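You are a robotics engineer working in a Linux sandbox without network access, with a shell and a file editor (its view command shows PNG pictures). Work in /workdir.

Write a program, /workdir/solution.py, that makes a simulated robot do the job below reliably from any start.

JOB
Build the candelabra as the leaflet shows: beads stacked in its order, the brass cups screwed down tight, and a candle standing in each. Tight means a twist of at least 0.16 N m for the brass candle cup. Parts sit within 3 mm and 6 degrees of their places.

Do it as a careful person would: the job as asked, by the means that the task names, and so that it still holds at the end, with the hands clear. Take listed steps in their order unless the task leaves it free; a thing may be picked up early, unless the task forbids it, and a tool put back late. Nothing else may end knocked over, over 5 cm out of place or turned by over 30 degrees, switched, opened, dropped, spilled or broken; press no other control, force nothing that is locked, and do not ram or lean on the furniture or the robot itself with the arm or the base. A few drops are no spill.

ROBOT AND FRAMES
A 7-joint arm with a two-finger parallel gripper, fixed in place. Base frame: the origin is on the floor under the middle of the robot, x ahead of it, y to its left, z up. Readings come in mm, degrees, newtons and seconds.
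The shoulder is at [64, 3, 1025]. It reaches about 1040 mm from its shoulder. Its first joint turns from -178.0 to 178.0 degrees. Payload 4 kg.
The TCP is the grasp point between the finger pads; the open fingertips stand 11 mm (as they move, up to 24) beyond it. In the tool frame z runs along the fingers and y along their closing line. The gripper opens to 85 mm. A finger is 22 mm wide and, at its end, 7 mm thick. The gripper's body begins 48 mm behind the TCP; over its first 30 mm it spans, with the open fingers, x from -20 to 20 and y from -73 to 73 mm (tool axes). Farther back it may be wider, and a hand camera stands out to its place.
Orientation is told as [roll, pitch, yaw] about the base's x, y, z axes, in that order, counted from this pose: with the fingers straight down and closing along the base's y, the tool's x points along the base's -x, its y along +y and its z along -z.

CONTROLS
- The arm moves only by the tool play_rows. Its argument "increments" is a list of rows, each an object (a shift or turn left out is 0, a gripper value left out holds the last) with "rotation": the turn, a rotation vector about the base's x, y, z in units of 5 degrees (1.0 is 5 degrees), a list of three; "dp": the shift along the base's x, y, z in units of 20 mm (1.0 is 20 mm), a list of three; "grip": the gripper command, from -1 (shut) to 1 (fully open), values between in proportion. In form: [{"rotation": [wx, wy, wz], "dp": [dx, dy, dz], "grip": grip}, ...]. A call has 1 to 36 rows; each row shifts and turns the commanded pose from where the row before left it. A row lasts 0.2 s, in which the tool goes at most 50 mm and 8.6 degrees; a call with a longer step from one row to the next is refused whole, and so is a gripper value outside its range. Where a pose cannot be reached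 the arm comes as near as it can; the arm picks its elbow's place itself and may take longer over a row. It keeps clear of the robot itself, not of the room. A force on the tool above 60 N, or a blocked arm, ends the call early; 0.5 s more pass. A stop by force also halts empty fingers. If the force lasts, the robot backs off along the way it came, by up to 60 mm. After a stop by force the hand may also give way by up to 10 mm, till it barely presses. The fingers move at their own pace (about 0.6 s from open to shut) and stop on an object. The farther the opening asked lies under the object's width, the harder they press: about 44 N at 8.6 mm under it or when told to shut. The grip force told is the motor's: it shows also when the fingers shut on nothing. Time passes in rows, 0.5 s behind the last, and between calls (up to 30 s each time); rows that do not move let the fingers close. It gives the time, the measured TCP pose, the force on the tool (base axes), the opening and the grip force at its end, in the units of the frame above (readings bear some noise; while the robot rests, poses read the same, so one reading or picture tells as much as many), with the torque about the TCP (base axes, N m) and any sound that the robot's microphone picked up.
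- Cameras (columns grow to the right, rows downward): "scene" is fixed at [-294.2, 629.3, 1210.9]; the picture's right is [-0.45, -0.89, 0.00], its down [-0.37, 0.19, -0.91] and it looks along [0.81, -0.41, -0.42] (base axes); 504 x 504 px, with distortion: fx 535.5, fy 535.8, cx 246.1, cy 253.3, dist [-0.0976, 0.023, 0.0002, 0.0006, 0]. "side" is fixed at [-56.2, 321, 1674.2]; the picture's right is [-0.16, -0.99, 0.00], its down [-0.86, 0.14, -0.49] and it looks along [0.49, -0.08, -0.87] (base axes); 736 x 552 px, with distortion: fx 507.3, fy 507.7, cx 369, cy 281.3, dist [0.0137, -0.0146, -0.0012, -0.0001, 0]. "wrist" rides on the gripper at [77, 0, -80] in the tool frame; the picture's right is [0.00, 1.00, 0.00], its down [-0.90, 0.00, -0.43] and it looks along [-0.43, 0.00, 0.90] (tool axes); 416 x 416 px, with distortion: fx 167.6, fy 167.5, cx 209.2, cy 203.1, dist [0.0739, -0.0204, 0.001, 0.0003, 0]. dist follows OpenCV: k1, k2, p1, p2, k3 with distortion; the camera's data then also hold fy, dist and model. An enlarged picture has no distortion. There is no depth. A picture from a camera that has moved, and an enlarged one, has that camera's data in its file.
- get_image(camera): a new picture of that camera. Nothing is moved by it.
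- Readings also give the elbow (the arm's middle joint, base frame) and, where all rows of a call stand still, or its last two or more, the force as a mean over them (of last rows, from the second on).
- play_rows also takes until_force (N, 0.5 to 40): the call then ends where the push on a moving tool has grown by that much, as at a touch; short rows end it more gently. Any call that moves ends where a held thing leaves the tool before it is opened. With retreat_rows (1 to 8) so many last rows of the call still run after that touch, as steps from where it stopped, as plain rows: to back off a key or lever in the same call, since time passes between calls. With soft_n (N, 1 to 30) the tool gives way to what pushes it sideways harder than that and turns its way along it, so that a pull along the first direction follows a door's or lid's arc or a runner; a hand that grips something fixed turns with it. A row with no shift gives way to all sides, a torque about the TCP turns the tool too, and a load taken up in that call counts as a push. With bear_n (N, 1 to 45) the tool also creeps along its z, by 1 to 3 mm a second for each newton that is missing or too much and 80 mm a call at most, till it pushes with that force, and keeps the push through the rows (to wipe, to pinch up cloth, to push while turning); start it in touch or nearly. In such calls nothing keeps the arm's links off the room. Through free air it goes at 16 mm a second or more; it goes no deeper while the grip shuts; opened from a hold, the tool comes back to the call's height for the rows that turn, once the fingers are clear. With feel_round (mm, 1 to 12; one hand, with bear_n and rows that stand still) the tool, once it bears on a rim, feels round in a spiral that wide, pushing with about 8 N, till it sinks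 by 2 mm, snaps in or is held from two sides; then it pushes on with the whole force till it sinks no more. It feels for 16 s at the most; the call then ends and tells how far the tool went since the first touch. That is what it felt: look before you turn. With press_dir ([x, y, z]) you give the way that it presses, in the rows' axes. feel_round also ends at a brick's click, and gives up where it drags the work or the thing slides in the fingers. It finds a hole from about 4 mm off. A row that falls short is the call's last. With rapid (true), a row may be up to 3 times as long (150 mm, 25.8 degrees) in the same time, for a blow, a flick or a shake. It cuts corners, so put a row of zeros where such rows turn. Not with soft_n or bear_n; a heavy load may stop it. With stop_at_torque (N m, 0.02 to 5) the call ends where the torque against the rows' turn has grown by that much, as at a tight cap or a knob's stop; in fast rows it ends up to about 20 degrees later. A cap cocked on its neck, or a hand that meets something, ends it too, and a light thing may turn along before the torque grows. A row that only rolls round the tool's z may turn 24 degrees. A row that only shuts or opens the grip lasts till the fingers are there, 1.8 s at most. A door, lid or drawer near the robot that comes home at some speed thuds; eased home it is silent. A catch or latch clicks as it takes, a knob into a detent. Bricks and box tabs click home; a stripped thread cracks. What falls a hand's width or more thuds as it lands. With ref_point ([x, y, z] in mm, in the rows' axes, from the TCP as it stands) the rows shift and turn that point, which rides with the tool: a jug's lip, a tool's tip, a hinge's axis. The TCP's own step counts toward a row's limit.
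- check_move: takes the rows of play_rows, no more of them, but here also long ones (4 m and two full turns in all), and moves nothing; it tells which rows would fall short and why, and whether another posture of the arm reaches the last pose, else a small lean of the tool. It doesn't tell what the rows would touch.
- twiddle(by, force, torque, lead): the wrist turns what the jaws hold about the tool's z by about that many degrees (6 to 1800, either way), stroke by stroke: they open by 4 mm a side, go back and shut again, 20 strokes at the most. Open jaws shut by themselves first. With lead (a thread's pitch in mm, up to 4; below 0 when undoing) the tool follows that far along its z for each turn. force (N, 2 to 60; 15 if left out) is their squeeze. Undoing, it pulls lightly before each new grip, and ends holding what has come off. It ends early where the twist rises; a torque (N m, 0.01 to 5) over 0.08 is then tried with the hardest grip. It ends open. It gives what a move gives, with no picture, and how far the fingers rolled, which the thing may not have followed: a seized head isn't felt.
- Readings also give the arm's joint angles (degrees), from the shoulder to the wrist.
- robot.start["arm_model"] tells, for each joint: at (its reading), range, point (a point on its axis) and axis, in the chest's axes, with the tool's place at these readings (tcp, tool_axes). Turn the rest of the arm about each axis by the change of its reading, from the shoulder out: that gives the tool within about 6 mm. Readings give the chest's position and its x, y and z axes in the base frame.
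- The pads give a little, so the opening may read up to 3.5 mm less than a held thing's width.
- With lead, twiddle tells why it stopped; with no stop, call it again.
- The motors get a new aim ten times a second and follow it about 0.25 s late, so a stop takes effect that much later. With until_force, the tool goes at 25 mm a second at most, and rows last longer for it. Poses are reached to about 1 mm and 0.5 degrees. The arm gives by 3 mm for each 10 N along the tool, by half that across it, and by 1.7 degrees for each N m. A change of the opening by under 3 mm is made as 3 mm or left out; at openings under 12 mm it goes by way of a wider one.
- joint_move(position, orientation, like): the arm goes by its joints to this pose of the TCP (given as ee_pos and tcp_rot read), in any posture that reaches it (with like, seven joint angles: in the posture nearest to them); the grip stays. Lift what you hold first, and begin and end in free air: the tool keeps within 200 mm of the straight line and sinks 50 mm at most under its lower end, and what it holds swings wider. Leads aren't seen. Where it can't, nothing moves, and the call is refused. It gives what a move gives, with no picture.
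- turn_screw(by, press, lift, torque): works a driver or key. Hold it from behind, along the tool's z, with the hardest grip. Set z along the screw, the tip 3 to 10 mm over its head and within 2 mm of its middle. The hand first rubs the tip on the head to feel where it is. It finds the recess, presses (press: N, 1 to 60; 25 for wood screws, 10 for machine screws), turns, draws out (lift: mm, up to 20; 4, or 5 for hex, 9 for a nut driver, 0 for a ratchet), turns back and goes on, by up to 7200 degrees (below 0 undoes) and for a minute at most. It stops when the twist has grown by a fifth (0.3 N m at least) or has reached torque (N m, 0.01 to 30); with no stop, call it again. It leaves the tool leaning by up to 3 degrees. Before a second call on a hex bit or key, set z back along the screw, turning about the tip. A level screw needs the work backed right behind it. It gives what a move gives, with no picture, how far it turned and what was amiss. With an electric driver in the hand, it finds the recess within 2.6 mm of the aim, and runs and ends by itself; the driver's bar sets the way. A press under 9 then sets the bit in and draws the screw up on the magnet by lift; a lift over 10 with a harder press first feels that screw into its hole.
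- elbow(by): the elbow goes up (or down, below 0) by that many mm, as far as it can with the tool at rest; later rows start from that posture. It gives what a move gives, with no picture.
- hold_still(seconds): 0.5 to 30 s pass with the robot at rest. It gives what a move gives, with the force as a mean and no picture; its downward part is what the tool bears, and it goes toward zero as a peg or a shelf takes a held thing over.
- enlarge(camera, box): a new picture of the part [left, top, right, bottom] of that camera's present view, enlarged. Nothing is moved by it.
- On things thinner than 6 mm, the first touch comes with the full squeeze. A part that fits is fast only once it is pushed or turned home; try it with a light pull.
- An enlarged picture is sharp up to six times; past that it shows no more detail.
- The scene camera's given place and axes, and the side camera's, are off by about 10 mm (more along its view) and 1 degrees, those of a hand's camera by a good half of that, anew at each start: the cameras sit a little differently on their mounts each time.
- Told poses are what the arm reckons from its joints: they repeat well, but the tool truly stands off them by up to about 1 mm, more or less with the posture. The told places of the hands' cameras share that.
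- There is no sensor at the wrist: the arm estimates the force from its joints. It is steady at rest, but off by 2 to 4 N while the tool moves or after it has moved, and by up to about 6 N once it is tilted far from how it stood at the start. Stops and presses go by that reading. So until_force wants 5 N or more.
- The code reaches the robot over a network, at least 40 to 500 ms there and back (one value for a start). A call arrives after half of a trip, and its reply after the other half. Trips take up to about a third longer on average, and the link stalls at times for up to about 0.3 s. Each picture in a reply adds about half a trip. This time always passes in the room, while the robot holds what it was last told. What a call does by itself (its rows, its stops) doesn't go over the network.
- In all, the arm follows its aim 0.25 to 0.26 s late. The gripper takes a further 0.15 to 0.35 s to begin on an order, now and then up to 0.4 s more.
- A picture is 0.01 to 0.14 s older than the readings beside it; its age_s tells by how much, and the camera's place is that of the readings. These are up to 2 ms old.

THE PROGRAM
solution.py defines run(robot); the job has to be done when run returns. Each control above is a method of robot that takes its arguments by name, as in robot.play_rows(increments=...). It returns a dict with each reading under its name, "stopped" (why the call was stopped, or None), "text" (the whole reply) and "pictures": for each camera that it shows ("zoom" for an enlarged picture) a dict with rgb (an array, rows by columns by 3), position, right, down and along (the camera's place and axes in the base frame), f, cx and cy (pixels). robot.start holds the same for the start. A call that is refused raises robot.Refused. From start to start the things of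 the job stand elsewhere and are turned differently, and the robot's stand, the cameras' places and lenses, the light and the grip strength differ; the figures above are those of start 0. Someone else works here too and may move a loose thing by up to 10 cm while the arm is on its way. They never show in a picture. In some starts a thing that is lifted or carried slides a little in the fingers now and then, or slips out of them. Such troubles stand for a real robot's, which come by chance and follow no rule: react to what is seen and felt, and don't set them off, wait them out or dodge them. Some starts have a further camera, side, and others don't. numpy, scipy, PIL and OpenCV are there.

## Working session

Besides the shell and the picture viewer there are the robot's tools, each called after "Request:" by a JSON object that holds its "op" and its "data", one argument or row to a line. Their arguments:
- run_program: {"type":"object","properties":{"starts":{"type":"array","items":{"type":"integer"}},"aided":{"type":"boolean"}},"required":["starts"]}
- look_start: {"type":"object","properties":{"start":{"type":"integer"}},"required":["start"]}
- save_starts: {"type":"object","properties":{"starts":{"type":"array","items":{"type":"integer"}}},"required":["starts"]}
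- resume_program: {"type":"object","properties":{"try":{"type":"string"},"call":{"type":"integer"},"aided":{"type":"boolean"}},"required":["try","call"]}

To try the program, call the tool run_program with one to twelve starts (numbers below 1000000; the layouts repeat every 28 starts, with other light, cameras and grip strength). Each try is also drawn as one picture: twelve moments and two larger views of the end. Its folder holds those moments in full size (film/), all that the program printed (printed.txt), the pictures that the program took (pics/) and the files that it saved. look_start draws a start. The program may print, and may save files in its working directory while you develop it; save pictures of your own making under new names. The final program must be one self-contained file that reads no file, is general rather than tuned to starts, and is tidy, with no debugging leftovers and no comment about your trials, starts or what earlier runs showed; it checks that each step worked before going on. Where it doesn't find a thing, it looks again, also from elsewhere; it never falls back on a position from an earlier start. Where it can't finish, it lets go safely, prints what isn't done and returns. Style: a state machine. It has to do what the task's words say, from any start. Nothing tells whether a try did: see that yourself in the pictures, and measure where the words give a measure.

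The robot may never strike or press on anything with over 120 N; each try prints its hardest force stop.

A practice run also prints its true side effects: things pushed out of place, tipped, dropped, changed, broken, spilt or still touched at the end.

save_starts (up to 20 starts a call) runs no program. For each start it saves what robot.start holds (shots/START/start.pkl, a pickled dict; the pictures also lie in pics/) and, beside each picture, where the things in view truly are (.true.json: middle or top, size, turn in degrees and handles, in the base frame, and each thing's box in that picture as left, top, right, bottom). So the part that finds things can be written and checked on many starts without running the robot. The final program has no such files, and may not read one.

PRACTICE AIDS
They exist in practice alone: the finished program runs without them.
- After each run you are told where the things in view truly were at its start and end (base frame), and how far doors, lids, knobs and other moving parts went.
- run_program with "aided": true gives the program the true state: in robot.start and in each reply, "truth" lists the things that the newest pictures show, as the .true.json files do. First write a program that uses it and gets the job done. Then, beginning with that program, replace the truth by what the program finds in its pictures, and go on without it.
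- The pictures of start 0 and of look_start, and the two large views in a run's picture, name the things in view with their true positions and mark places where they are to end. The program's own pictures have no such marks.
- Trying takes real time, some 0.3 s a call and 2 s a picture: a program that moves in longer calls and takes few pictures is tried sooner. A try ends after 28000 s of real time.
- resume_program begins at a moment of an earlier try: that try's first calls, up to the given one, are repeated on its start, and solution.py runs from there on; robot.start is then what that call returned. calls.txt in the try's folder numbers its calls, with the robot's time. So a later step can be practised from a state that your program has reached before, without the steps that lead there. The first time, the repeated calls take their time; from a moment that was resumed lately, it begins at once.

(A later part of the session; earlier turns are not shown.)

```bash
cd /workdir; awk '$2>470 && $2<560' runs/047_start306/calls.txt; grep -l "blocked" runs/*/printed.txt; grep -h "blocked" runs/*/printed.txt; cat mk.sh; ls src dev; wc -l src/*
```

```text
260 471.9 s play_rows
261 474.4 s play_rows
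262 475.6 s play_rows
263 477.3 s play_rows
264 477.5 s enlarge
265 481.4 s play_rows
266 481.6 s enlarge
267 485.3 s play_rows
268 485.5 s enlarge
269 490.8 s elbow
270 497.0 s play_rows
271 497.2 s enlarge
272 498.2 s play_rows
273 501.5 s play_rows
274 503.3 s play_rows
275 504.6 s play_rows
276 506.3 s elbow
277 507.6 s play_rows
278 512.9 s play_rows
279 513.1 s enlarge
280 513.7 s enlarge
281 514.9 s play_rows
282 517.6 s play_rows
283 519.1 s play_rows
284 520.2 s play_rows
285 521.6 s play_rows
286 521.8 s enlarge
287 525.7 s play_rows
288 526.0 s enlarge
289 527.8 s play_rows
290 528.0 s enlarge
291 530.6 s play_rows
292 530.8 s enlarge
293 531.8 s play_rows
294 534.6 s play_rows
295 536.6 s play_rows
296 537.9 s play_rows
297 541.8 s play_rows
298 542.0 s enlarge
299 542.6 s enlarge
300 543.9 s play_rows
301 544.8 s play_rows
302 547.4 s play_rows
303 549.3 s play_rows
304 550.6 s play_rows
305 552.0 s play_rows
306 552.2 s enlarge
307 555.5 s play_rows
308 555.7 s enlarge
309 557.7 s play_rows
310 558.0 s enlarge
runs/026_start19/printed.txt
runs/038_start134/printed.txt
runs/039_start159/printed.txt
runs/047_start306/printed.txt
[401] recover, cup on the short rod: stopped in row 2: the arm was blocked; the commanded pose is now the measured one
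[19] survey, at the start: stopped in row 3: the arm was blocked (arm near the robot's body); the commanded pose is now the measured one
[65] survey, at the start: stopped in row 2: the arm was blocked (arm near the robot's body); the commanded pose is now the measured one
[66] survey, at the start: stopped in row 1: the arm was blocked (forearm on the robot's body); the commanded pose is now the measured one
[67] survey, at the start: stopped in row 1: the arm was blocked (forearm on the robot's body); the commanded pose is now the measured one
[68] survey, at the start: stopped in row 1: the arm was blocked (forearm on the robot's body); the commanded pose is now the measured one
[69] survey, at the start: stopped in row 1: the arm was blocked (forearm on the robot's body); the commanded pose is now the measured one
[70] survey, at the start: stopped in row 1: the arm was blocked (forearm on the robot's body); the commanded pose is now the measured one
[71] survey, at the start: stopped in row 1: the arm was blocked (forearm on the robot's body); the commanded pose is now the measured one
[72] survey, at the start: stopped in row 1: the arm was blocked (forearm on the robot's body); the commanded pose is now the measured one
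[73] survey, at the start: stopped in row 1: the arm was blocked (forearm on the robot's body); the commanded pose is now the measured one
[74] survey, at the start: stopped in row 1: the arm was blocked (forearm on the robot's body); the commanded pose is now the measured one
[75] survey, at the start: stopped in row 1: the arm was blocked (forearm on the robot's body); the commanded pose is now the measured one
[76] survey, at the start: stopped in row 1: the arm was blocked (forearm on the robot's body); the commanded pose is now the measured one
[77] survey, at the start: stopped in row 1: the arm was blocked (forearm on the robot's body); the commanded pose is now the measured one
[78] survey, at the start: stopped in row 1: the arm was blocked (forearm on the robot's body); the commanded pose is now the measured one
[79] survey, at the start: stopped in row 1: the arm was blocked (forearm on the robot's body); the commanded pose is now the measured one
[118] survey, at the start: stopped in row 6: the arm was blocked (arm near the robot's body); the commanded pose is now the measured one
[1] survey, at the start: stopped in row 1: the arm was blocked (arm near the robot's body); the commanded pose is now the measured one
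[2] survey, at the start: stopped in row 1: the arm was blocked (arm near the robot's body); the commanded pose is now the measured one
[3] survey, at the start: stopped in row 1: the arm was blocked (arm near the robot's body); the commanded pose is now the measured one
[4] survey, at the start: stopped in row 1: the arm was blocked (arm near the robot's body); the commanded pose is now the measured one
[5] survey, at the start: stopped in row 1: the arm was blocked (arm near the robot's body); the commanded pose is now the measured one
[6] survey, at the start: stopped in row 1: the arm was blocked (arm near the robot's body); the commanded pose is now the measured one
[7] survey, at the start: stopped in row 1: the arm was blocked (arm near the robot's body); the commanded pose is now the measured one
[8] survey, at the start: stopped in row 1: the arm was blocked (arm near the robot's body); the commanded pose is now the measured one
[9] survey, at the start: stopped in row 1: the arm was blocked (arm near the robot's body); the commanded pose is now the measured one
carry, white hexagon on the medium rod: stopped in row 3: the arm was blocked (arm near the robot's body); the commanded pose is now the measured one
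#!/bin/bash
# mk.sh dev|final
cd /workdir
if [ "$1" = final ]; then cat src/*.py | grep -v '^ *note(' > solution.py; else cat src/*.py dev/hook.py > solution.py; fi
python -m py_compile solution.py && wc -l solution.py
dev:
__pycache__
cal0.py
cal1.py
ex.py
extra_rack.py.txt
hook.py
lg.sh
resume.txt
rig.py
rl.py
sv.py
t1.py
t10.py
t11.py
t12.py
t13.py
t14.py
t2.py
t20.py
t21.py
t22.py
t23.py
t24.py
t25.py
t26.py
t27.py
t28.py
t29.py
t3.py
t30.py
t31.py
t32.py
t33.py
t34.py
t35.py
t36.py
t37.py
t38.py
t39.py
t4.py
t40.py
t41.py
t42.py
t43.py
t44.py
t5.py
t50.py
t51.py
t52.py
t6.py
t60.py
t61.py
t62.py
t63.py
t64.py
t7.py
t8.py
t9.py
tools.py

src:
a_geometry.py
b_kit.py
c_camera.py
d_fit.py
e_arm.py
f_charts.py
g_world.py
h_base.py
i_find.py
j_plan.py
k_job.py
   126 src/a_geometry.py
    93 src/b_kit.py
    83 src/c_camera.py
   156 src/d_fit.py
   255 src/e_arm.py
   123 src/f_charts.py
   113 src/g_world.py
   130 src/h_base.py
   221 src/i_find.py
   301 src/j_plan.py
   646 src/k_job.py
  2247 total
```

```bash
cd /workdir; grep -n -E "^class |^def |^    def " solution.py
```

```text
21:def norm(v):
25:def unit(v):
30:def wrap(angle, period=2 * np.pi):
34:def heading(angle):
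38:def azimuth(v):
42:def angle_between(a, b):
46:def turn(vector):
51:def turn_vector(R):
55:def swing(a, b):
63:class Pose:
66:    def __init__(self, p=(0, 0, 0), R=None):
71:    def axis(self):
74:    def __matmul__(self, other):
77:    def inverse(self):
80:    def apply(self, points):
83:    def local(self, points):
86:    def shifted(self, shift):
89:    def nudged(self, step):
93:    def spun(self, about, angle):
97:    def offset_from(self, other):
101:def crossing(a, a_rays, b, b_rays):
108:def ring(radius, z, count, phase=0.0):
113:def grid(*axes):
117:def spaced(low, high, step):
124:def ramp(x, low, high):
130:class Solid:
135:    def __init__(self, *pieces):
140:class Shape(Solid):
149:    def __init__(self, outline, grip_band, sides=0, holes=(), flips=True, rests=(0, 90), pivot=0.0):
160:    def surface(self, step):
171:def bead_shape(outline, grip_band, sides=0, **more):
223:class View:
226:    def __init__(self, picture, mount=None, balance=(1, 1, 1)):
243:    def project(self, points):
247:    def scale_at(self, point):
251:    def rays(self, pixels):
255:    def on_plane(self, pixels, point, normal=UP):
259:    def inside(self, pixels, margin=2):
264:    def sees(self, pixels):
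268:    def hand_mask(self):
279:    def smooth(self):
286:    def likeness(self, colour):
300:def sample(image, pixels):
310:class Fit:
316:def silhouette(corners, view, step):
328:def model_edges(shape, pose, view, step, creases):
351:def prism_creases(shape, eye, step):
364:def edge_responses(view, colour, pixels, normals, kinds, offsets):
372:    def sides(x):
383:def edge_terms(shape, colour, pose, view, reach, hidden):
416:def refine(shape, colour, pose, views, reaches, prior=None, hidden=None):
439:def best_fit(shape, colour, guesses, views, prior, hidden=None, reach=6.0):
449:def stiffness(pose, shift, rise, tilt, spin):
454:def pivoted(pose, matrix, pivot):
472:def fingertip(opening):
478:def hand_boxes(opening):
497:def box_corners(low, high):
501:def box_distance(points, low, high):
506:def tool_rotation(camera_side, lean=0.0):
511:def aimed(R, point, distance):
517:class Trouble(Exception):
521:class Arm:
524:    def __init__(self, robot):
536:    def read(self, reply):
545:    def posture(self, tool):
558:    def reaches(self, tool, roll=142 * DEG):
563:    def within_reach(self, tool):
572:    def coordinates(self, tool, roll=0.0):
578:    def leg(self, a, b):
585:    def route(self, goal, room):
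607:    def play(self, poses, opening=None, step=45.0, **options):
629:    def follow(self, poses, opening=None, step=25.0):
635:    def move(self, pose, opening=None, step=25.0):
638:    def settle(self, pose):
645:    def touch(self, pose, force, step=4.0):
652:    def travel(self, goal, room, opening=None):
665:    def raise_elbow(self, slack):
670:    def untwist(self, room):
676:    def raised(self, height):
680:    def jump(self, goal):
690:    def jaws(self, opening):
693:    def picture(self, point, radius=None):
717:class Chart:
720:    def __init__(self, pose, half, step):
726:    def point(self, cells):
730:    def blend(self, views, feature):
739:    def column(self, views, colour, heights):
744:    def spots(self, image, radius, allowed, least, count):
753:    def best_match(self, image, template, reach, yaws):
764:    def best_rectangle(self, image, size, band, yaws, depth=1000.0):
774:    def best_row(self, image, pitch, radius, yaws):
784:def white_balance(views):
792:def shade(view):
798:def speckle(view):
806:def matness(view):
813:def paleness(view):
822:def colourfulness(view):
828:def clutter_height(views, centre):
830:    def agreement(z):
841:class Part:
850:def slab(size, depth, step=5.0):
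857:def on_base(points, margin=0.0):
863:class World:
866:    def __init__(self):
871:    def tip(self, rod):
874:    def on_mat(self, points, margin=0.0):
877:    def floor(self, points, margin=0.0):
881:    def ground(self, points):
886:    def level_with(self, part):
893:    def rack_places(self):
896:    def in_rack(self, points):
902:    def obstacles(self, without=None):
916:class Room:
919:    def __init__(self, world, without=None, load=None):
922:    def clearance(self, tool, opening):
931:    def headroom(self, points):
935:    def off_the_floor(self, tool, opening, gap):
939:    def gripping(self, tool, width, opening):
945:    def blocking(self, eye, point):
957:def features(image, mask):
964:def flat_matches(first, second, tolerance):
978:def most_likely(misses, count):
983:def laid_on(chart, view):
990:def flecks(view, base, margin):
998:def calibrate(views, base, ruler=None):
1018:    def arrange(x):
1025:    def misses(x):
1034:def fit_base(views, top):
1046:def outer_feet(views, base):
1053:class Pattern:
1056:    def __init__(self, views, base):
1062:    def locate(self, views, base, margin, slack):
1084:def find_mat(views, shoulder):
1093:def find_base(views, mat):
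1103:def fit_mat(views, rough):
1108:def find_leaflet(views, mat):
1110:    def standing(x, y, yaw):
1135:def rest_guesses(shape, point, world):
1147:def behind_hand(view, points):
1157:def showing(views, point):
1164:def find_rack(views, world, centre, radius):
1166:    def wood(chart, views):
1179:def clues(shape, colour, views, world, centre, radius):
1202:def fit_loose(shape, colour, guesses, views, world):
1204:    def hidden(view, points):
1216:def take_stock(views, world, centre, radius):
1218:    def shift(part, fit):
1240:def overlap(shape, pose, other):
1247:def fit_held(shape, colour, expected, view):
1253:    def fit(guesses, shift, rise, swivel):
1277:def fit_seated(shape, colour, seat, views, heights=(0,)):
1279:    def hidden(view, points):
1283:    def prior(guess):
1292:def in_place(shape, pose, seat, leeway):
1307:def viewpoints(arm, room, point, distances, most_slant=50 * DEG, lowest=0.0):
1324:def slant(tool, point):
1329:def varied(poses, point, count):
1331:    def spread(chosen):
1342:def next_viewpoint(arm, room, point, distance, earlier, surroundings):
1346:    def cost(pose):
1357:class Site:
1366:class Placing:
1374:class Grasp:
1382:def variants(shape, pose, flips=False):
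1391:def firmness(shape, hold):
1401:def holds(shape):
1423:def standoff(shape):
1428:def awkwardness(arm, tool, gap):
1434:def best_placing(arm, room, shape, hold, site):
1463:def free_stroke(arm, room, tool, seat):
1475:def approach(arm, room, shape, tool, width, opening):
1486:def best_pick(arm, room, shape, pose, hold):
1502:def plan_grasp(arm, room, shape, pose, sites):
1523:def rough_grasp(arm, room, shape, pose):
1543:def hemmed_in(arm, world, part, stacks):
1545:    def within_grasp():
1556:def spare_spots(arm, room):
1565:def spare_drop(arm, room, load, opening):
1578:def spare_sites(arm, room, shape):
1580:    def resting(spot, tilt):
1584:    def site(poses):
1615:class Step:
1624:    def __str__(self):
1628:    def done(self):
1631:    def seat(self, base):
1634:    def site(self, base):
1639:def leaflet_steps():
1649:class Job:
1652:    def __init__(self, robot):
1670:    def run(self):
1684:    def room(self, without=None):
1687:    def travel(self, goal, opening=None):
1691:    def back_off(self):
1697:    def look_at(self, point, distance, radius, subject=None):
1704:    def scan(self, sway):
1716:    def face_leaflet(self):
1728:    def survey(self):
1750:    def calibrate(self):
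1770:    def level(self):
1796:    def choose(self):
1814:    def at_risk(self, part):
1823:    def look(self):
1839:    def search(self):
1853:    def pick(self):
1870:    def haul(self):
1884:    def close_at(self, tool):
1894:    def lift(self, hold):
1903:    def confirm(self, pose):
1917:    def gripped(self):
1922:    def carry(self):
1945:    def set_aside(self):
1953:    def over_seat(self, height):
1957:    def height(self):
1961:    def measure_hold(self):
1970:    def glance_at_base(self):
1980:    def seek_base(self):
1990:    def update_base(self, base):
1996:    def enter(self, depth, least):
2009:    def thread(self):
2017:    def stand(self):
2024:    def mount(self):
2042:    def screw(self):
2066:    def round_cup(self, angle, lead=0.0):
2072:    def twist(self, angle, step):
2085:    def try_twist(self):
2102:    def turn_back(self):
2108:    def regrip(self):
2118:    def set_down(self):
2124:    def put_down(self):
2134:    def let_go(self):
2144:    def check(self):
2167:    def recover(self):
2190:    def review(self):
2207:    def inspect(self):
2222:    def leave(self):
2234:def run(robot):
```

```bash
cd /workdir; sed -n 460,715p solution.py
```

```text
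# ----------------------------------------------------------------------------- the arm and its hand

TOOL_DOWN = np.diag([-1.0, 1.0, -1.0])
CAMERA_LEAN = 25.48 * DEG
CAMERA = Pose([76.95, 0, -79.6], np.array([[0, 1, 0], [-np.cos(CAMERA_LEAN), 0, -np.sin(CAMERA_LEAN)],
                                           [-np.sin(CAMERA_LEAN), 0, np.cos(CAMERA_LEAN)]]).T)
FULL_OPENING = 85.0
BODY_REACH = 280.0      # how near the wrist may come to the middle of the robot
MAST_SIDE = 70 * DEG    # farther round than this, a raised arm comes near the robot's camera mast
FELL_SHORT = "the move fell short"


def fingertip(opening):
    """How far the fingertips stand beyond the TCP."""
    return np.sqrt(57.5 ** 2 - (opening / 2 - 5.5) ** 2) - 33


@functools.lru_cache(256)
def hand_boxes(opening):
    """The low and the high corners of the hand's boxes in the tool frame.

    The first eight are the fingers, and the last three lie behind the camera.
    """
    inner, tip = opening / 2, fingertip(opening)
    finger = [((-11, inner, tip - 38), (11, inner + 7.5, tip)),
              ((-8, inner + 7, tip - 38), (8, inner + 14, tip - 6)),
              ((-14, inner - 1, tip - 55), (14, inner + 32, tip - 38)),
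              ((-20, min(inner, 10), -102), (20, max(inner + 32, 56 + 0.2 * opening), tip - 55 - 0.12 * opening))]
    mirrored = [((a[0], -b[1], a[2]), (b[0], -a[1], b[2])) for a, b in finger]
    body = [((-20, -40, -102), (20, 40, -48)),
            ((-55, -19, -126), (-28, 19, -79)),
            ((-42, -42, -320), (42, 42, -100)),
            ((62, -15, -120), (100, 15, -78)),
            ((30, -46, -170), (80, 46, -108))]
    return np.array(finger + mirrored + body, float).transpose(1, 0, 2)


def box_corners(low, high):
    return np.where(BOX_CORNERS[:, None], high, low).reshape(-1, 3)


def box_distance(points, low, high):
    """How near the points come to the boxes."""
    return norm(np.maximum(np.maximum(low - points[:, None], points[:, None] - high), 0)).min(initial=np.inf)


def tool_rotation(camera_side, lean=0.0):
    """The tool pointing down with its camera toward camera_side, then leaned so that the camera rises."""
    return turn(UP * (camera_side - np.pi)) @ TOOL_DOWN @ turn(Y_AXIS * lean)


def aimed(R, point, distance):
    """The tool pose with this rotation from which the camera sees point at that distance, clear of the fingers."""
    camera = Pose(R=R) @ CAMERA
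    return Pose(point - distance * camera.R @ unit([0, -0.12, 1]) - camera.p, R)


class Trouble(Exception):
    """A step did not go as planned."""


class Arm:
    """Moves and readings, and a model of what the arm can reach with its elbow up."""

    def __init__(self, robot):
        self.robot = robot
        start, model = robot.start, robot.start["arm_model"]
        points = np.array(model["point"])
        self.shoulder = np.array(start["chest position"]) + [points[0, 0], points[0, 1], points[1, 2]]
        self.upper, self.lower = norm(points[3] - points[1]), norm(points[5] - points[3])
        self.hand = norm(model["tcp"] - points[5])
        self.lens = start["pictures"]["wrist"]
        self.camera, self.camera_offsets = CAMERA, []     # the camera in the tool frame, as it is told
        self.mount, self.balance = Pose(), np.ones(3)
        self.read(start)

    def read(self, reply):
        """Take over a reply's readings; aim is the commanded pose, tool the measured one."""
        turned = Rotation.from_euler("xyz", reply["tcp_rot"], degrees=True).as_matrix()
        self.aim = self.tool = Pose(reply["ee_pos"], turned @ TOOL_DOWN)
        self.joints = np.array(reply["joint angles"]) * DEG
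        self.opening, self.squeeze = reply["grip_width"], reply["gripper_force"]
        self.moment = np.array(reply["moment"])
        return reply

    def posture(self, tool):
        """The joint angles for this pose, or None where the wrist is out of reach."""
        wrist = tool.p - self.hand * tool.axis - self.shoulder
        span = norm(wrist)
        if not 270 < span < self.upper + self.lower - 8 or norm((wrist + self.shoulder)[:2]) < BODY_REACH:
            return None
        elbow = np.arccos((span ** 2 - self.upper ** 2 - self.lower ** 2) / (2 * self.upper * self.lower))
        lift = np.arctan2(norm(wrist[:2]), wrist[2]) - np.arctan2(
            self.lower * np.sin(elbow), self.upper + self.lower * np.cos(elbow))
        M = (turn(UP * azimuth(wrist)) @ turn(Y_AXIS * (lift + elbow))).T @ tool.R
        return np.array([azimuth(wrist), lift, 0, elbow, -np.arctan2(M[1, 2], M[0, 2]),
                         np.arccos(np.clip(M[2, 2], -1, 1)), -np.arctan2(-M[2, 1], M[2, 0])])

    def reaches(self, tool, roll=142 * DEG):
        q = self.posture(tool)
        return (q is not None and q[1] > -12 * DEG and abs(q[4]) < 90 * DEG
                and 15 * DEG < q[5] < 110 * DEG and abs(q[6]) < roll)

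    def within_reach(self, tool):
        """This pose, leaned toward or away from the robot as little as it takes; None if that is no help."""
        hinge = np.cross(unit((tool.p - self.shoulder) * [1, 1, 0]), UP)
        for degrees in sorted(range(-40, 41), key=abs):
            leaned = Pose(tool.p, turn(hinge * degrees * DEG) @ tool.R)
            if self.reaches(leaned, np.pi):
                return leaned
        return None

    def coordinates(self, tool, roll=0.0):
        """Position, lean (two values) and a spin that doesn't wrap within the last joint's range."""
        lean = swing(-UP, tool.axis)
        facing = azimuth(tool.p - self.shoulder - self.hand * tool.axis) + roll
        return np.r_[tool.p, turn_vector(lean)[:2], facing + wrap(azimuth(lean.T @ tool.R[:, 0]) - facing)]

    def leg(self, a, b):
        """The poses from coordinates a to b, or None where one is out of reach."""
        count = int(max(norm(b[:3] - a[:3]) / 42, (norm(b[3:5] - a[3:5]) + abs(b[5] - a[5])) / (8 * DEG))) + 1
        poses = [self.within_reach(Pose(c[:3], turn([c[3], c[4], 0]) @ tool_rotation(c[5])))
                 for c in np.linspace(a, b, count + 1)[1:]]
        return poses if all(poses) else None

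    def route(self, goal, room):
        """The lowest way to goal (up, across, down) on which room(pose), the clearance, is enough."""
        a, b = self.coordinates(self.aim, self.joints[6]), self.coordinates(goal)
        tight = min(room(self.aim), room(goal), 4.0) - 1.5
        wanted = 22.0 if norm(b[:3] - a[:3]) > 40 or norm(b[3:] - a[3:]) > 20 * DEG else tight
        best, best_room = None, tight
        for height in min(a[2], b[2]) + np.arange(0, 400, 25):
            over_a, over_b = (np.r_[c[:2], max(c[2], height), c[3:]] for c in (a, b))
            rise = self.leg(a, over_a) if height > a[2] else []
            sink = self.leg(over_b, b) if height > b[2] else []
            across = self.leg(over_a, over_b)
            if None in (rise, across, sink):
                continue
            least = min(map(room, (rise or [self.aim])[-1:] + across))
            if least > best_room and all(room(pose) > tight for pose in rise + sink):
                best, best_room = rise + rise[-1:] + across + across[-1:] * bool(sink) + sink, least
                if least >= wanted:
                    break
        if best is None:
            raise Trouble("no free way")
        return best

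    def play(self, poses, opening=None, step=45.0, **options):
        """Go through these poses, and set the jaws half way; returns why a stop ended the move early, or None."""
        path = [self.aim]
        for pose in poses:
            offset, start = pose.offset_from(path[-1]), path[-1]
            count = int(max(norm(offset[:3]) / step, norm(offset[3:]) / (8.3 * DEG))) + 1
            path += [start.nudged(offset * (k + 1) / count) for k in range(count)]
        for first in range(1, len(path), 36):
            chunk = [self.aim] + path[first:first + 36]
            offsets = [b.offset_from(a) for a, b in zip(chunk, chunk[1:])]
            rows = [{"dp": (o[:3] / 20).tolist(), "rotation": (o[3:] / (5 * DEG)).tolist()} for o in offsets]
            if opening is not None:
                rows[len(rows) // 2]["grip"] = float(np.clip(2 * opening / FULL_OPENING - 1, -1, 1))
            reply = self.read(self.robot.play_rows(increments=rows, **options))
            if reply["stopped"]:
                return reply["stopped"]
            if any(key.startswith("out of reach") for key in reply):
                return FELL_SHORT
            miss = self.tool.offset_from(chunk[-1])
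            self.aim = chunk[-1].nudged(0.25 * miss) if norm(miss[:3]) < 2.5 else chunk[-1]
        return None

    def follow(self, poses, opening=None, step=25.0):
        """A move through these poses that has to run to its end."""
        stop = self.play(poses, opening, step)
        if stop:
            raise Trouble(stop)

    def move(self, pose, opening=None, step=25.0):
        self.follow([pose], opening, step)

    def settle(self, pose):
        """Move to pose, then make up for what the arm missed it by."""
        self.move(pose, step=12.0)
        miss = pose.offset_from(self.tool)
        if 0.3 < norm(miss[:3]) < 3:
            self.move(self.aim.nudged(miss))

    def touch(self, pose, force, step=4.0):
        """A straight move that ends at a touch; tells whether it did."""
        stop = self.play([pose], step=step, until_force=force)
        if stop and "force" not in stop:
            raise Trouble(stop)
        return stop is not None

    def travel(self, goal, room, opening=None):
        for _ in range(3):
            self.raise_elbow(35 * DEG)
            if abs(self.joints[2]) > 110 * DEG:
                self.untwist(room)
            stop = self.play(self.route(goal, room), opening)
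            if stop is None:
                return
            if stop != FELL_SHORT:
                break
            self.raise_elbow(0.0)
        raise Trouble(stop)

    def raise_elbow(self, slack):
        """Bring the elbow back on top once it has drifted aside by more than slack."""
        if abs(self.joints[2] * np.sin(self.joints[3])) > slack:
            self.read(self.robot.elbow(by=250))

    def untwist(self, room):
        """Rise, and return to the usual posture from one in which the upper arm has swung half round."""
        high = self.within_reach(self.raised(self.shoulder[2] + 150))
        if high and not self.play(self.route(high, room)):
            self.jump(high)

    def raised(self, height):
        """The present pose, brought up to this height if it is lower."""
        return self.aim.shifted(UP * max(0.0, height - self.aim.p[2]))

    def jump(self, goal):
        """Go to goal by the joints, in the usual posture; tells whether that was possible."""
        angles = Rotation.from_matrix(goal.R @ TOOL_DOWN).as_euler("xyz", degrees=True)
        try:
            self.read(self.robot.joint_move(position=goal.p.tolist(), orientation=angles.tolist(),
                                            like=(self.posture(goal) / DEG).tolist()))
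        except self.robot.Refused:
            return False
        return norm(self.tool.p - goal.p) < 10

    def jaws(self, opening):
        self.play([self.aim], opening)

    def picture(self, point, radius=None):
        """A wrist picture, taken at rest, of what is at point; enlarged to the radius round it if one is given."""
        if radius is None:
            picture = self.robot.get_image(camera="wrist")["pictures"]["wrist"]
        else:
            lens, side = self.lens, self.lens["rgb"].shape[0]
            local = (self.tool @ self.camera @ self.mount).local(point)
            flat = local[:2] / local[2]
            k1, k2 = lens["dist"][:2]
            middle = [lens["cx"], lens["cy"]] + lens["f"] * flat * (1 + k1 * flat @ flat + k2 * (flat @ flat) ** 2)
            half = np.clip(lens["f"] * radius / local[2] * (1 + 0.5 * flat @ flat), side / 12, side / 2)
            middle = np.clip(middle, half, side - half)
            box = np.round(np.r_[middle - half, middle + half]).astype(int).tolist()
            picture = self.robot.enlarge(camera="wrist", box=box)["pictures"]["zoom"]
        view = View(picture, self.mount, self.balance)
        self.camera_offsets.append((self.tool.inverse() @ view.told).offset_from(CAMERA))
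        self.camera = CAMERA.nudged(np.median(self.camera_offsets, 0))
        view.tool, view.opening, view.subject = view.told @ self.camera.inverse(), self.opening, point
        at_rest, self.tool = norm(view.tool.p - self.tool.p) < 1.5, view.tool
        return view if at_rest else self.picture(point, radius)


# ----------------------------------------------------------------------------- charts of the table
```

```bash
cd /workdir; sed -n 1595,2235p solution.py
```

```text
               if abs(angle_between(hold.axis, -UP) / DEG - (standing + lying) / 2) < 11][:12]
    for spot in spots:
        yield site([pose for pose in resting(spot, lying)
                    if any(best_pick(arm, room, shape, pose, hold) for hold in halfway)])


# ----------------------------------------------------------------------------- the job

TRIES_PER_STEP = 20
MISSES_PER_HOLD = 6   # after so many misses a part is set down and taken anew
TIGHT = 0.18          # N m, as measured; the job asks for 0.16
PROOFS = 3            # so many strokes in a row have to find a cup tight,
LONG_PROOF = 8        # or so many on average
STIFF = 0.30          # N m; a stroke ends where the twist has grown by this much
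TRIAL = 15 * DEG      # the turn over which the twist is measured
LEAD = THREAD_PITCH / (2 * np.pi)
FIRST_THREAD = 2.2    # how far a cup slips over its rod before the threads meet


@dataclass
class Step:
    """One part's place: its rod, and the height of its centre over the base."""

    rod: str
    name: str
    shape: Shape
    height: float
    part: Part = None

    def __str__(self):
        return f"{self.name} on the {self.rod} rod"

    @property
    def done(self):
        return self.part is not None and self.part.placed

    def seat(self, base):
        return base @ Pose([RODS[self.rod][0], 0, self.height])

    def site(self, base):
        entry = CUP_DEPTH if self.shape is CANDLE else RODS[self.rod][1] - self.height - self.shape.bottom
        return Site(variants(self.shape, self.seat(base)), base.axis, entry)


def leaflet_steps():
    kinds = [(rod, f"{colour} {name}", BEADS[name]) for rod, colour, name in THREADING]
    kinds += [(rod, name, shape) for name, shape in (("cup", CUP), ("candle", CANDLE)) for rod in RODS]
    level, steps = dict.fromkeys(RODS, 0.0), []
    for rod, name, shape in kinds:
        steps.append(Step(rod, name, shape, level[rod] - CUP_DEPTH * (shape is CANDLE) - shape.bottom))
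        level[rod] = steps[-1].height + shape.top
    return steps


class Job:
    """The state machine: each state does one thing, checks it, and returns the next state."""

    def __init__(self, robot):
        self.arm, self.world, self.steps = Arm(robot), World(), leaflet_steps()
        self.overview, self.pattern = [], None
        self.step = self.part = None      # what is being worked on
        self.early = False                # it is only being brought out, ahead of its turn
        self.brought_out = set()
        self.views = []                   # the latest pictures of it
        self.holding = False
        self.fallen = False               # a part has fallen, and may have struck the stacks
        self.hold = None                  # the tool in the part's frame
        self.width = 0.0                  # of the part between the pads
        self.site = self.placing = None   # where the part is going, and how
        self.turned = None                # how far a cup has been turned since it was set on its rod
        self.rolled = 0.0                 # how far the hand has turned in the present stroke
        self.last_place = None            # where to begin a search
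        self.way_out = None               # the pose to back off to from close quarters
        self.tries = self.misses = self.levellings = self.inspections = 0

    def run(self):
        state = self.survey
        while state:
            try:
                state = state()
            except Exception as trouble:    # a refused call or a fit that breaks down is mended like any Trouble
                print(f"{state.__name__}, {self.step or 'at the start'}: {trouble}")
                self.tries += 1
                state = None if state == self.leave else self.recover
        left = [str(step) for step in self.steps if not step.done]
        print("Not done: " + ", ".join(left) if left else "The candelabra is built.")

    # ---- moving and looking

    def room(self, without=None):
        return Room(self.world, without, self.hold.local(self.part.shape.corners) if self.holding else None)

    def travel(self, goal, opening=None):
        room, openings = self.room(), {self.arm.opening, opening or self.arm.opening}
        self.arm.travel(goal, lambda tool: min(room.clearance(tool, width) for width in openings), opening)

    def back_off(self):
        self.turn_back()
        if self.way_out:
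            goal, self.way_out = self.way_out, None
            self.arm.move(goal)

    def look_at(self, point, distance, radius, subject=None):
        """Add a picture of point from a side that it wasn't seen from yet; a new try looks from elsewhere."""
        distance *= 1 + 0.1 * (self.tries % 4)
        self.travel(next_viewpoint(self.arm, self.room(), point, distance, self.views, Room(self.world, subject)),
                    None if self.holding else FULL_OPENING)
        self.views.append(self.arm.picture(point, radius))

    def scan(self, sway):
        """Picture the whole mat from a row of stations that sway to and fro across it."""
        mat, views = self.world.mat, []
        downward = tool_rotation(azimuth(mat.R[:, 1]), 22 * DEG)
        stations = [mat.apply([x, sway * (-1) ** k, 0]) for k, x in enumerate(np.linspace(390, -390, 7))]
        for point in stations[::1 if mat.local(self.arm.tool.p)[0] > 0 else -1]:
            pose = self.arm.within_reach(aimed(downward, point, 400))
            if pose and self.room().clearance(pose, FULL_OPENING) > 20:
                self.travel(pose, FULL_OPENING)
                views += [self.arm.picture(point, 255), self.arm.picture(point)]
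        return views

    def face_leaflet(self):
        """Picture what stands behind the mat from three stations high over it."""
        arm, mat, views = self.arm, self.world.mat, []
        forward = tool_rotation(azimuth(mat.R[:, 1]), 50 * DEG)
        for x in (170, 0, -170):
            pose = arm.within_reach(Pose(mat.apply([x, mat.local(arm.shoulder)[1] + 610, 420]), forward))
            if pose and arm.jump(pose):
                views.append(arm.picture(mat.apply([0, MAT_SIZE[1] / 2 + 160, 130]), 370))
        return views

    # ---- states: getting to know the table

    def survey(self):
        """Find the mat and the leaflet from high up, and the base from a scan of the mat."""
        arm, world = self.arm, self.world
        world.mat = world.base = world.leaflet = None
        facing = azimuth(arm.aim.p - arm.shoulder)
        to_front = np.clip(facing, -MAST_SIDE, MAST_SIDE) - facing
        arm.move(arm.raised(arm.shoulder[2] + 65).spun(Pose(arm.shoulder), to_front), FULL_OPENING)
        overview = []
        for way in (np.array([50, 5, -40]) + 4 * (self.tries % 6) * (-1) ** self.tries) * DEG:
            if not arm.jump(Pose(arm.shoulder + 500 * heading(way) + 190 * UP, tool_rotation(way, 25 * DEG))):
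                raise Trouble("can't get an overview")
            overview.append(arm.picture(arm.tool.p - 400 * UP))
        arm.balance = white_balance(overview)
        for view in overview:
            view.balance = np.float32(arm.balance)
        world.mat = find_mat(overview, arm.shoulder)
        self.overview = overview + self.face_leaflet()
        world.leaflet = find_leaflet(self.overview, world.mat)
        self.views = self.scan(35.0)
        world.base = find_base([view for view in self.views if view.enlarged], world.mat)
        return self.calibrate

    def calibrate(self):
        """Calibrate the camera on the base, then measure the base, the mat and the leaflet and find the parts."""
        arm, world, scanned = self.arm, self.world, self.views
        poses = viewpoints(arm, self.room(), world.base.p, (250, 275, 300, 330), 42 * DEG, world.base.p[2] + 150)
        close = []
        for pose in sorted(varied(poses, world.base.p, 6), key=lambda pose: arm.coordinates(pose)[5]):
            self.travel(pose)
            close.append(arm.picture(world.base.p + 15 * UP, 175))
        views = close + [view for view in scanned if view.enlarged]
        base = fit_base(close, calibrate(views, world.base)[1])
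        arm.mount, top = calibrate(views, base, outer_feet(close, base))
        world.base = fit_base(close, top)
        for view in self.overview + scanned:
            view.pose = view.told @ arm.mount
        world.mat = fit_mat(scanned, Pose([*world.mat.p[:2], world.base.p[2] - BASE_HEIGHT], world.mat.R))
        world.leaflet = find_leaflet(self.overview, world.mat)
        take_stock(scanned, world, world.mat.p, TABLE_REACH)
        self.pattern = Pattern(close, world.base)
        return self.level if angle_between(world.base.axis, UP) > 4 * DEG and self.levellings < 2 else self.choose

    def level(self):
        """Lift a base that leans over the mat's edge by its middle rod, set it down flat farther in, and look anew."""
        arm, world, base, room = self.arm, self.world, self.world.base, self.room()
        flat = Pose(base.p + 18 * UP, swing(base.axis, UP) @ base.R)
        inward = flat.shifted(-30 * np.sign(world.mat.local(base.p)[1]) * world.mat.R[:, 1])
        handle = world.tip("tall") @ Pose(-14 * UP)
        grasps = (best_pick(arm, room, ROD_END, handle, hold) for _, hold in holds(ROD_END))
        grasp = next((grasp for grasp in grasps if grasp and all(
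            arm.reaches(pose @ base.inverse() @ grasp.part @ grasp.hold) for pose in (flat, inward))), None)
        if not grasp or any(part.pose and on_base(inward.local(part.pose.p), 30) for part in world.parts):
            return self.choose
        tool, self.pattern = grasp.part @ grasp.hold, None
        self.levellings += 1
        self.travel(tool.shifted(-tool.axis * standoff(ROD_END)), grasp.opening)
        try:
            if not arm.touch(tool, 9.0):
                arm.jaws(0.0)
                arm.follow([pose @ base.inverse() @ tool for pose in (flat, inward)], step=3.0)
                arm.touch(arm.aim.shifted(-25 * UP), 6.0, step=1.5)
        finally:
            arm.jaws(grasp.opening)
            arm.move(arm.aim.shifted(UP * standoff(ROD_END)))
        return self.survey

    # ---- states: getting hold of a part

    def choose(self):
        """Take up the next step of the leaflet, or first bring out a part that the stacks would hem in."""
        self.tries = self.misses = 0
        self.last_place = self.turned = self.step = None
        to_do = [step for step in self.steps if not step.done]
        if not to_do:
            return self.inspect
        loose = sorted((part for part in self.world.parts if not part.placed),
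                       key=lambda part: norm(part.pose.p - self.world.base.p) if part.pose else np.inf)
        self.part = next((part for part in loose if part not in self.brought_out and self.at_risk(part)), None)
        if self.part:
            self.brought_out.add(self.part)
        else:
            self.part = next(part for part in loose if part.name == to_do[0].name)
        self.step = next(step for step in to_do if step.name == self.part.name)
        self.step.part, self.early = self.part, self.step is not to_do[0]
        return self.look

    def at_risk(self, part):
        """Whether the stacks, with a margin round them, may be in the way of taking this part when its turn comes."""
        base = self.world.base
        if not part.pose or not on_base(base.local(part.pose.p), 150):
            return False
        last = max(k for k, step in enumerate(self.steps) if step.name == part.name)
        stacks = [step.seat(base).apply(step.shape.skin * 1.25) for step in self.steps[:last] if not step.done]
        return bool(stacks) and hemmed_in(self.arm, self.world, part, stacks)

    def look(self):
        """Measure the part, and whatever lies round it, from two sides."""
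        part = self.part
        if not part.pose:
            return self.search
        self.last_place, self.views = part.pose.p, []
        for _ in range(2):
            self.look_at(self.last_place, 170 + 2 * part.shape.size, 125, part)
        if part not in take_stock(self.views, self.world, self.last_place, 115):
            part.pose = None
            raise Trouble("it isn't where it was")
        self.world.level_with(part)
        if norm(part.pose.p - self.last_place) > 50:
            raise Trouble("it has been moved")
        return self.choose if self.early and not self.at_risk(part) else self.pick

    def search(self):
        """Look for a missing part round its last place, and then over the whole table; every third try begins there."""
        if self.last_place is not None and self.tries % 3 != 2:
            centre, self.last_place, self.views = self.last_place, None, []
            for _ in range(2):
                self.look_at(centre, 340, 230)
            take_stock(self.views, self.world, centre, 220)
        if not self.part.pose:
            take_stock(self.scan((40.0 + 10 * (self.tries % 7)) * (-1) ** self.tries), self.world,
                       self.world.mat.p, TABLE_REACH)
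        if not self.part.pose:
            raise Trouble("it isn't found")
        return self.look

    def pick(self):
        """Take the part so that it can go to its place, or else so that it can be set down better."""
        arm, part, shape = self.arm, self.part, self.part.shape
        room, place = self.room(part), self.step.site(self.world.base)
        direct = [] if self.early or shape is CUP and part.pose.axis[2] < 0.7 else [place]
        plan = plan_grasp(arm, room, shape, part.pose, itertools.chain(direct, spare_sites(arm, room, shape)))
        if not plan:
            return self.haul
        self.site, grasp = plan
        tool = grasp.part @ grasp.skew @ grasp.hold
        self.travel(tool.shifted(-tool.axis * standoff(shape)), grasp.opening)
        lying = self.confirm(grasp.part) @ grasp.skew
        self.close_at(room.off_the_floor(lying @ grasp.hold, shape.width, 1.0))
        self.width = shape.width
        self.lift(Pose((lying.inverse() @ arm.tool).p * [0, 1, 1], grasp.hold.R))
        return self.carry

    def haul(self):
        """Take a part that can't be held properly where it lies in any way at all, to move it to a spare spot."""
        arm, part = self.arm, self.part
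        grasp = rough_grasp(arm, self.room(part), part.shape, part.pose)
        if not grasp:
            raise Trouble("the hand can't get at it")
        tool, opening = grasp
        self.travel(tool.shifted(-tool.axis * standoff(part.shape)), opening)
        shift = self.confirm(part.pose).p - part.pose.p
        self.close_at(tool.shifted(shift * [1, 1, 0]))
        self.width = max(arm.opening + 1, 12.0)
        self.lift(part.pose.inverse() @ tool)
        return self.put_down

    def close_at(self, tool):
        """Go in to this pose along the fingers, and shut the jaws."""
        arm = self.arm
        self.way_out = tool.shifted(-tool.axis * standoff(self.part.shape))
        arm.move(self.way_out)
        arm.touch(tool, 9.0)
        if norm(arm.tool.p - tool.p) > 2.5:
< truncated lines 297-318 >
...en).support
        if support < 0.3:
            raise Trouble("it has been moved")
        return fit.pose

    def gripped(self):
        return self.arm.squeeze > 5 and -3.8 < self.arm.opening - self.width < 2

    # ---- states: bringing it to its place

    def carry(self):
        """Bring the part over its site, and line it up with it."""
        arm, shape, aside, sought = self.arm, self.part.shape, not self.site.entry, False
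        for _ in range(6):
            if not aside:
                self.site = self.step.site(self.world.base)
            self.placing = best_placing(arm, Room(self.world), shape, self.hold, self.site)
            if not self.placing:
                return self.set_aside
            self.travel(self.over_seat(self.site.entry + HOVER))
            planned, base = self.over_seat(0.0), self.world.base
            self.measure_hold()
            if not (aside or self.glance_at_base() or sought):
                self.seek_base()
                sought = True
                continue
            self.placing.seat = self.world.base @ base.inverse() @ self.placing.seat
            change = self.over_seat(0.0).offset_from(planned)
            if norm(change[:3]) < 4 and norm(change[3:]) < 5 * DEG:
                self.way_out = self.over_seat(max(self.site.entry + HOVER, standoff(shape)))
                return self.set_down if aside else {CUP: self.mount, CANDLE: self.stand}.get(shape, self.thread)
        raise Trouble("it doesn't stay put in the fingers")

    def set_aside(self):
        """Find a spare site for a part that can't go to its place as it is held."""
        room = Room(self.world)
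        for self.site in spare_sites(self.arm, room, self.part.shape):
            if best_placing(self.arm, room, self.part.shape, self.hold, self.site):
                return self.carry
        return self.put_down

    def over_seat(self, height):
        """The tool pose that holds the part so far over its seat."""
        return (self.placing.seat @ self.hold).shifted(self.site.up * height)

    def height(self):
        """How far over its seat the held part is."""
        return (self.arm.tool.p - self.over_seat(0.0).p) @ self.site.up

    def measure_hold(self):
        """See how the part sits in the fingers."""
        shape = self.part.shape
        view = self.arm.picture((self.arm.tool @ self.hold.inverse()).p, 1.5 * shape.size)
        fit = fit_held(shape, self.part.colour, view.tool @ self.hold.inverse(), view) if self.gripped() else None
        if not fit:
            raise Trouble("it isn't seen in the fingers")
        self.hold = fit.pose.inverse() @ view.tool

    def glance_at_base(self):
        """Measure the base anew from where the hand is; tells whether it was seen about where it stood."""
        pattern = self.pattern
        self.views = [self.arm.picture(self.world.base.p, 165)]
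        base = pattern.locate(self.views, pattern.base, 10.0, 0.5)
        if not base or norm(base.offset_from(pattern.base) * [1, 1, 1, 150, 150, 150]) > 4:
            return False
        self.update_base(base)
        return True

    def seek_base(self):
        """Find the base again from two more sides."""
        for _ in range(2):
            self.look_at(self.world.base.p, 340, 280)
        base = self.pattern.locate(self.views, self.pattern.base, 130.0, 20.0)
        if not base:
            raise Trouble("the base isn't seen")
        self.pattern.base = base
        self.update_base(base)

    def update_base(self, base):
        self.world.base = base
        for step in self.steps:
            if step.done:
                step.part.pose = step.seat(base)

    def enter(self, depth, least):
        """Lower the part into its way in by up to depth; after misses, aim a little to one side after another."""
        arm, entry = self.arm, self.site.entry
        if self.misses > 1:
            self.placing.seat = self.placing.seat.shifted(heading(2.4 * self.misses) * np.sqrt(self.misses))
        arm.settle(self.over_seat(entry + 4))
        arm.touch(arm.aim.shifted(-self.site.up * (4 + depth)), 6.0, step=1.2)
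        if not self.gripped():
            raise Trouble("it has slipped out")
        if entry - self.height() < least:
            self.misses += 1
            raise Trouble(f"it stopped {entry - self.height():.1f} mm into its way in")

    def thread(self):
        """Slide the bead down its rod as far as the hand can follow."""
        self.enter(7.0, 5.5)
        self.arm.touch(self.over_seat(self.placing.drop + 0.3), 8.0, step=5.0)
        if self.site.entry - self.height() < min(10, self.site.entry - 3):
            raise Trouble("it jams on the rod")
        return self.let_go

    def stand(self):
        """Slide the candle into its cup, down to the bottom."""
        self.enter(8.0, 6.5)
        if not self.arm.touch(self.over_seat(-8.0), 7.0, step=1.5):
            raise Trouble("it doesn't meet the bottom of its cup")
        return self.let_go

    def mount(self):
        """Set the cup on the end of its rod, turn it, and pull lightly to see that its thread has caught."""
        arm, up, first = self.arm, self.site.up, min(self.placing.stroke, 120 * DEG)
        self.enter(6.0, -0.5)
        self.placing.seat = self.placing.seat.shifted(up * (self.height() - self.site.entry + FIRST_THREAD - 0.5))
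        self.turned = 0.0
        for _ in range(3):
            if not self.twist(first - self.rolled, 4 * DEG):
                break
        arm.touch(arm.aim.shifted(up * 4.0), 6.0, step=0.6)
        if self.height() > self.site.entry or not self.gripped():
            self.misses += 1
            raise Trouble("its thread doesn't catch")
        arm.move(self.round_cup(self.rolled))
        arm.jaws(CUP.width + RELEASE)
        self.holding, self.part.pose = False, self.placing.seat
        return self.screw

    def screw(self):
        """Screw the cup down, briskly while its thread is sure to run free, till it proves tight again and again."""
        free_run, twists = (self.site.entry - FIRST_THREAD) / LEAD, [0.0] * LONG_PROOF
        while self.turned < 2 * free_run:
            self.turn_back()
            self.arm.jaws(0.0)
            if not self.gripped():
                self.turned = self.part.pose = None
                raise Trouble("it isn't on the rod")
            firm = twists[-1] >= TIGHT
            brisk = self.turned < free_run - DEG and not firm
            angle = min(free_run - self.turned if brisk else 0.0, self.placing.stroke - TRIAL)
            angle = max(angle, 15 * DEG if firm else 45 * DEG)
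            stopped = self.twist(angle, (8 if brisk else 3) * DEG)
            if brisk and not stopped:
                self.arm.jaws(CUP.width + RELEASE)
                continue
            twists.append(self.try_twist())
            if min(twists[-PROOFS:]) >= TIGHT or np.mean(twists[-LONG_PROOF:]) >= TIGHT:
                self.back_off()
                return self.check
        self.turned = None
        raise Trouble("it doesn't get tight")

    def round_cup(self, angle, lead=0.0):
        """The tool pose at the cup's height, turned clockwise by angle from the start of a stroke."""
        sunk = LEAD * (self.turned or 0.0) + lead * (angle - self.rolled)
        height = max(self.site.entry - FIRST_THREAD - sunk, 0.0)
        return self.over_seat(height).spun(self.placing.seat, -angle)

    def twist(self, angle, step):
        """Turn the gripped cup on by angle; tells whether a rising twist ended that early."""
        arm, start = self.arm, self.rolled
        stop = arm.play([self.round_cup(a, LEAD) for a in spaced(start, start + angle, step)[1:]],
                        stop_at_torque=STIFF)
        if stop:
            rolled = -turn_vector(arm.tool.R @ self.round_cup(start).R.T) @ self.site.up
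            angle = max(wrap(rolled - angle / 2) + angle / 2, DEG)
        self.turned, self.rolled = self.turned + angle, start + angle
        if stop and "torque" not in stop:
            raise Trouble(stop)
        return stop is not None

    def try_twist(self):
        """The twist that the cup stands: the mean over a few nudges, against the same nudges with open jaws."""
        def mean_twist():
            readings = []
            for pose in nudges:
                arm.move(pose)
                readings.append(arm.moment @ self.site.up)
            return np.mean(readings)

        arm = self.arm
        start, *nudges = (self.round_cup(self.rolled + angle) for angle in np.linspace(0, TRIAL, 7))
        gripping = mean_twist()
        self.turned, self.rolled = self.turned + TRIAL, self.rolled + TRIAL
        arm.jaws(CUP.width + RELEASE)
        arm.move(start)
        return gripping - mean_twist()

    def turn_back(self):
        """Go back to the start of the stroke."""
        rolled, self.rolled = self.rolled, 0.0
        if rolled:
            self.arm.follow([self.round_cup(back) for back in spaced(rolled, 0, 8 * DEG)[1:]])

    def regrip(self):
        """Bring the open hand back round a cup that is on its rod."""
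        way_out = self.over_seat(standoff(CUP))
        self.travel(way_out, CUP.width + RELEASE)
        self.way_out, self.turned = way_out, self.turned or 0.0
        if self.arm.touch(self.round_cup(0.0), 9.0):
            self.turned = self.part.pose = None
            raise Trouble("the hand met something on the way in")
        return self.screw

    def set_down(self):
        """Lower the part onto its spare site."""
        self.arm.move(self.over_seat(6.0))
        self.arm.touch(self.over_seat(-2.5), 6.0, step=1.5)
        return self.let_go

    def put_down(self):
        """Lower the part, as it is held, onto the freest bit of the mat."""
        arm = self.arm
        tool = spare_drop(arm, Room(self.world), self.hold.local(self.part.shape.corners), self.width + RELEASE)
        self.travel(tool.shifted(UP * 60))
        self.way_out, self.site = arm.aim, Site([], UP)
        arm.touch(tool.shifted(UP * -15), 6.0, step=2.5)
        self.placing = Placing(0.0, arm.tool @ self.hold.inverse(), 0.0, 0.0)
        return self.let_go

    def let_go(self):
        """Open the jaws and back off."""
        self.arm.jaws(self.width + RELEASE)
        self.holding, self.part.pose = False, self.placing.seat
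        self.back_off()
        if self.site.entry:
            return self.check
        self.tries += 1
        return self.recover

    def check(self):
        """See that the part is at its place; if it sits on its rod in some other way, take it again."""
        part, shape, site = self.part, self.part.shape, self.step.site(self.world.base)
        seat = site.poses[0]
        self.views = [self.arm.picture(seat.p, 2 * shape.size)]
        while True:
            pose = fit_seated(shape, part.colour, seat, self.views)
            if pose and in_place(shape, pose, seat, min(4.5 + self.tries / 4, 6) * DEG):
                part.pose, part.placed = seat, True
                print(f"done: {self.step}")
                return self.choose
            if len(self.views) > 3:
                break
            self.look_at(seat.p, 170 + 2 * shape.size, 2 * shape.size + site.entry / 2, part)
        part.pose = fit_seated(shape, part.colour, seat, self.views, spaced(0, site.entry, 6))
        self.last_place = seat.p
        if not part.pose or self.tries >= TRIES_PER_STEP:
            raise Trouble("it isn't at its place")
        self.tries += 2
        return self.regrip if shape is CUP else self.pick

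    # ---- states: mending and ending

    def recover(self):
        """Back off, and go on from where the part now is."""
        arm, spent = self.arm, self.tries >= TRIES_PER_STEP
        if self.pattern is None or self.step is None or self.tries > TRIES_PER_STEP + 2:
            return self.survey if self.pattern is None and not spent else self.leave
        if self.holding and self.gripped():
            self.back_off()
            self.turned = None
            if spent or self.width != self.part.shape.width:
                return self.put_down
            return self.carry if self.misses < MISSES_PER_HOLD else self.set_aside
        over_seat = self.holding and norm(self.step.seat(self.world.base).local(arm.tool.p)[:2]) < 30
        if self.holding:
            self.holding, self.fallen, self.last_place = False, True, np.r_[arm.tool.p[:2], self.world.mat.p[2]]
        if self.way_out or over_seat:
            arm.jaws(max(arm.opening, self.part.shape.width + RELEASE))
            self.back_off()
        if spent:
            return self.choose if self.early else self.leave
        if self.turned is not None:
            return self.regrip
        return self.check if over_seat else self.review if self.fallen else self.look

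    def review(self):
        """See whether a fallen part has turned the topmost bead of a stack; such a bead is set right first."""
        self.fallen = False
        for step in {step.rod: step for step in self.steps if step.done}.values():
            part, shape, site = step.part, step.shape, step.site(self.world.base)
            if not shape.sides:
                continue
            seat, self.views = site.poses[0], []
            for _ in range(2):
                self.look_at(seat.p, 170 + 2 * shape.size, 2 * shape.size, part)
            pose = fit_seated(shape, part.colour, seat, self.views)
            if pose and not in_place(shape, pose, seat, 5 * DEG) and plan_grasp(
                    self.arm, self.room(part), shape, pose, [site]):
                self.step, self.part, self.early, part.pose, part.placed = step, part, False, pose, False
                return self.pick
        return self.look

    def inspect(self):
        """See that the candles still stand in their cups, and take up again what doesn't."""
        base, self.views = self.world.base, []
        self.inspections += 1
        middle = base.apply(UP * self.steps[-2].height)
        while len(self.views) < 4:
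            self.look_at(middle, 260, 170)
            amiss = [step for step in self.steps[-len(RODS):]
                     if not fit_seated(CANDLE, step.part.colour, step.seat(base), self.views)]
            if not amiss:
                return self.leave
        for step in amiss:
            step.part.pose, step.part.placed = None, False
        return self.choose if self.inspections < 3 else self.leave

    def leave(self):
        """Let go of whatever is still held, just where it is, and lift the hand clear."""
        arm = self.arm
        if self.holding:
            self.way_out, self.holding = arm.aim, False
            arm.touch(arm.aim.shifted(UP * (self.world.mat.p[2] - arm.aim.p[2])), 6.0, step=2.5)
            arm.jaws(self.width + RELEASE)
        self.back_off()
        if self.world.mat:
            self.travel(arm.within_reach(arm.raised(self.world.mat.p[2] + 350)) or arm.aim)


def run(robot):
    Job(robot).run()
```

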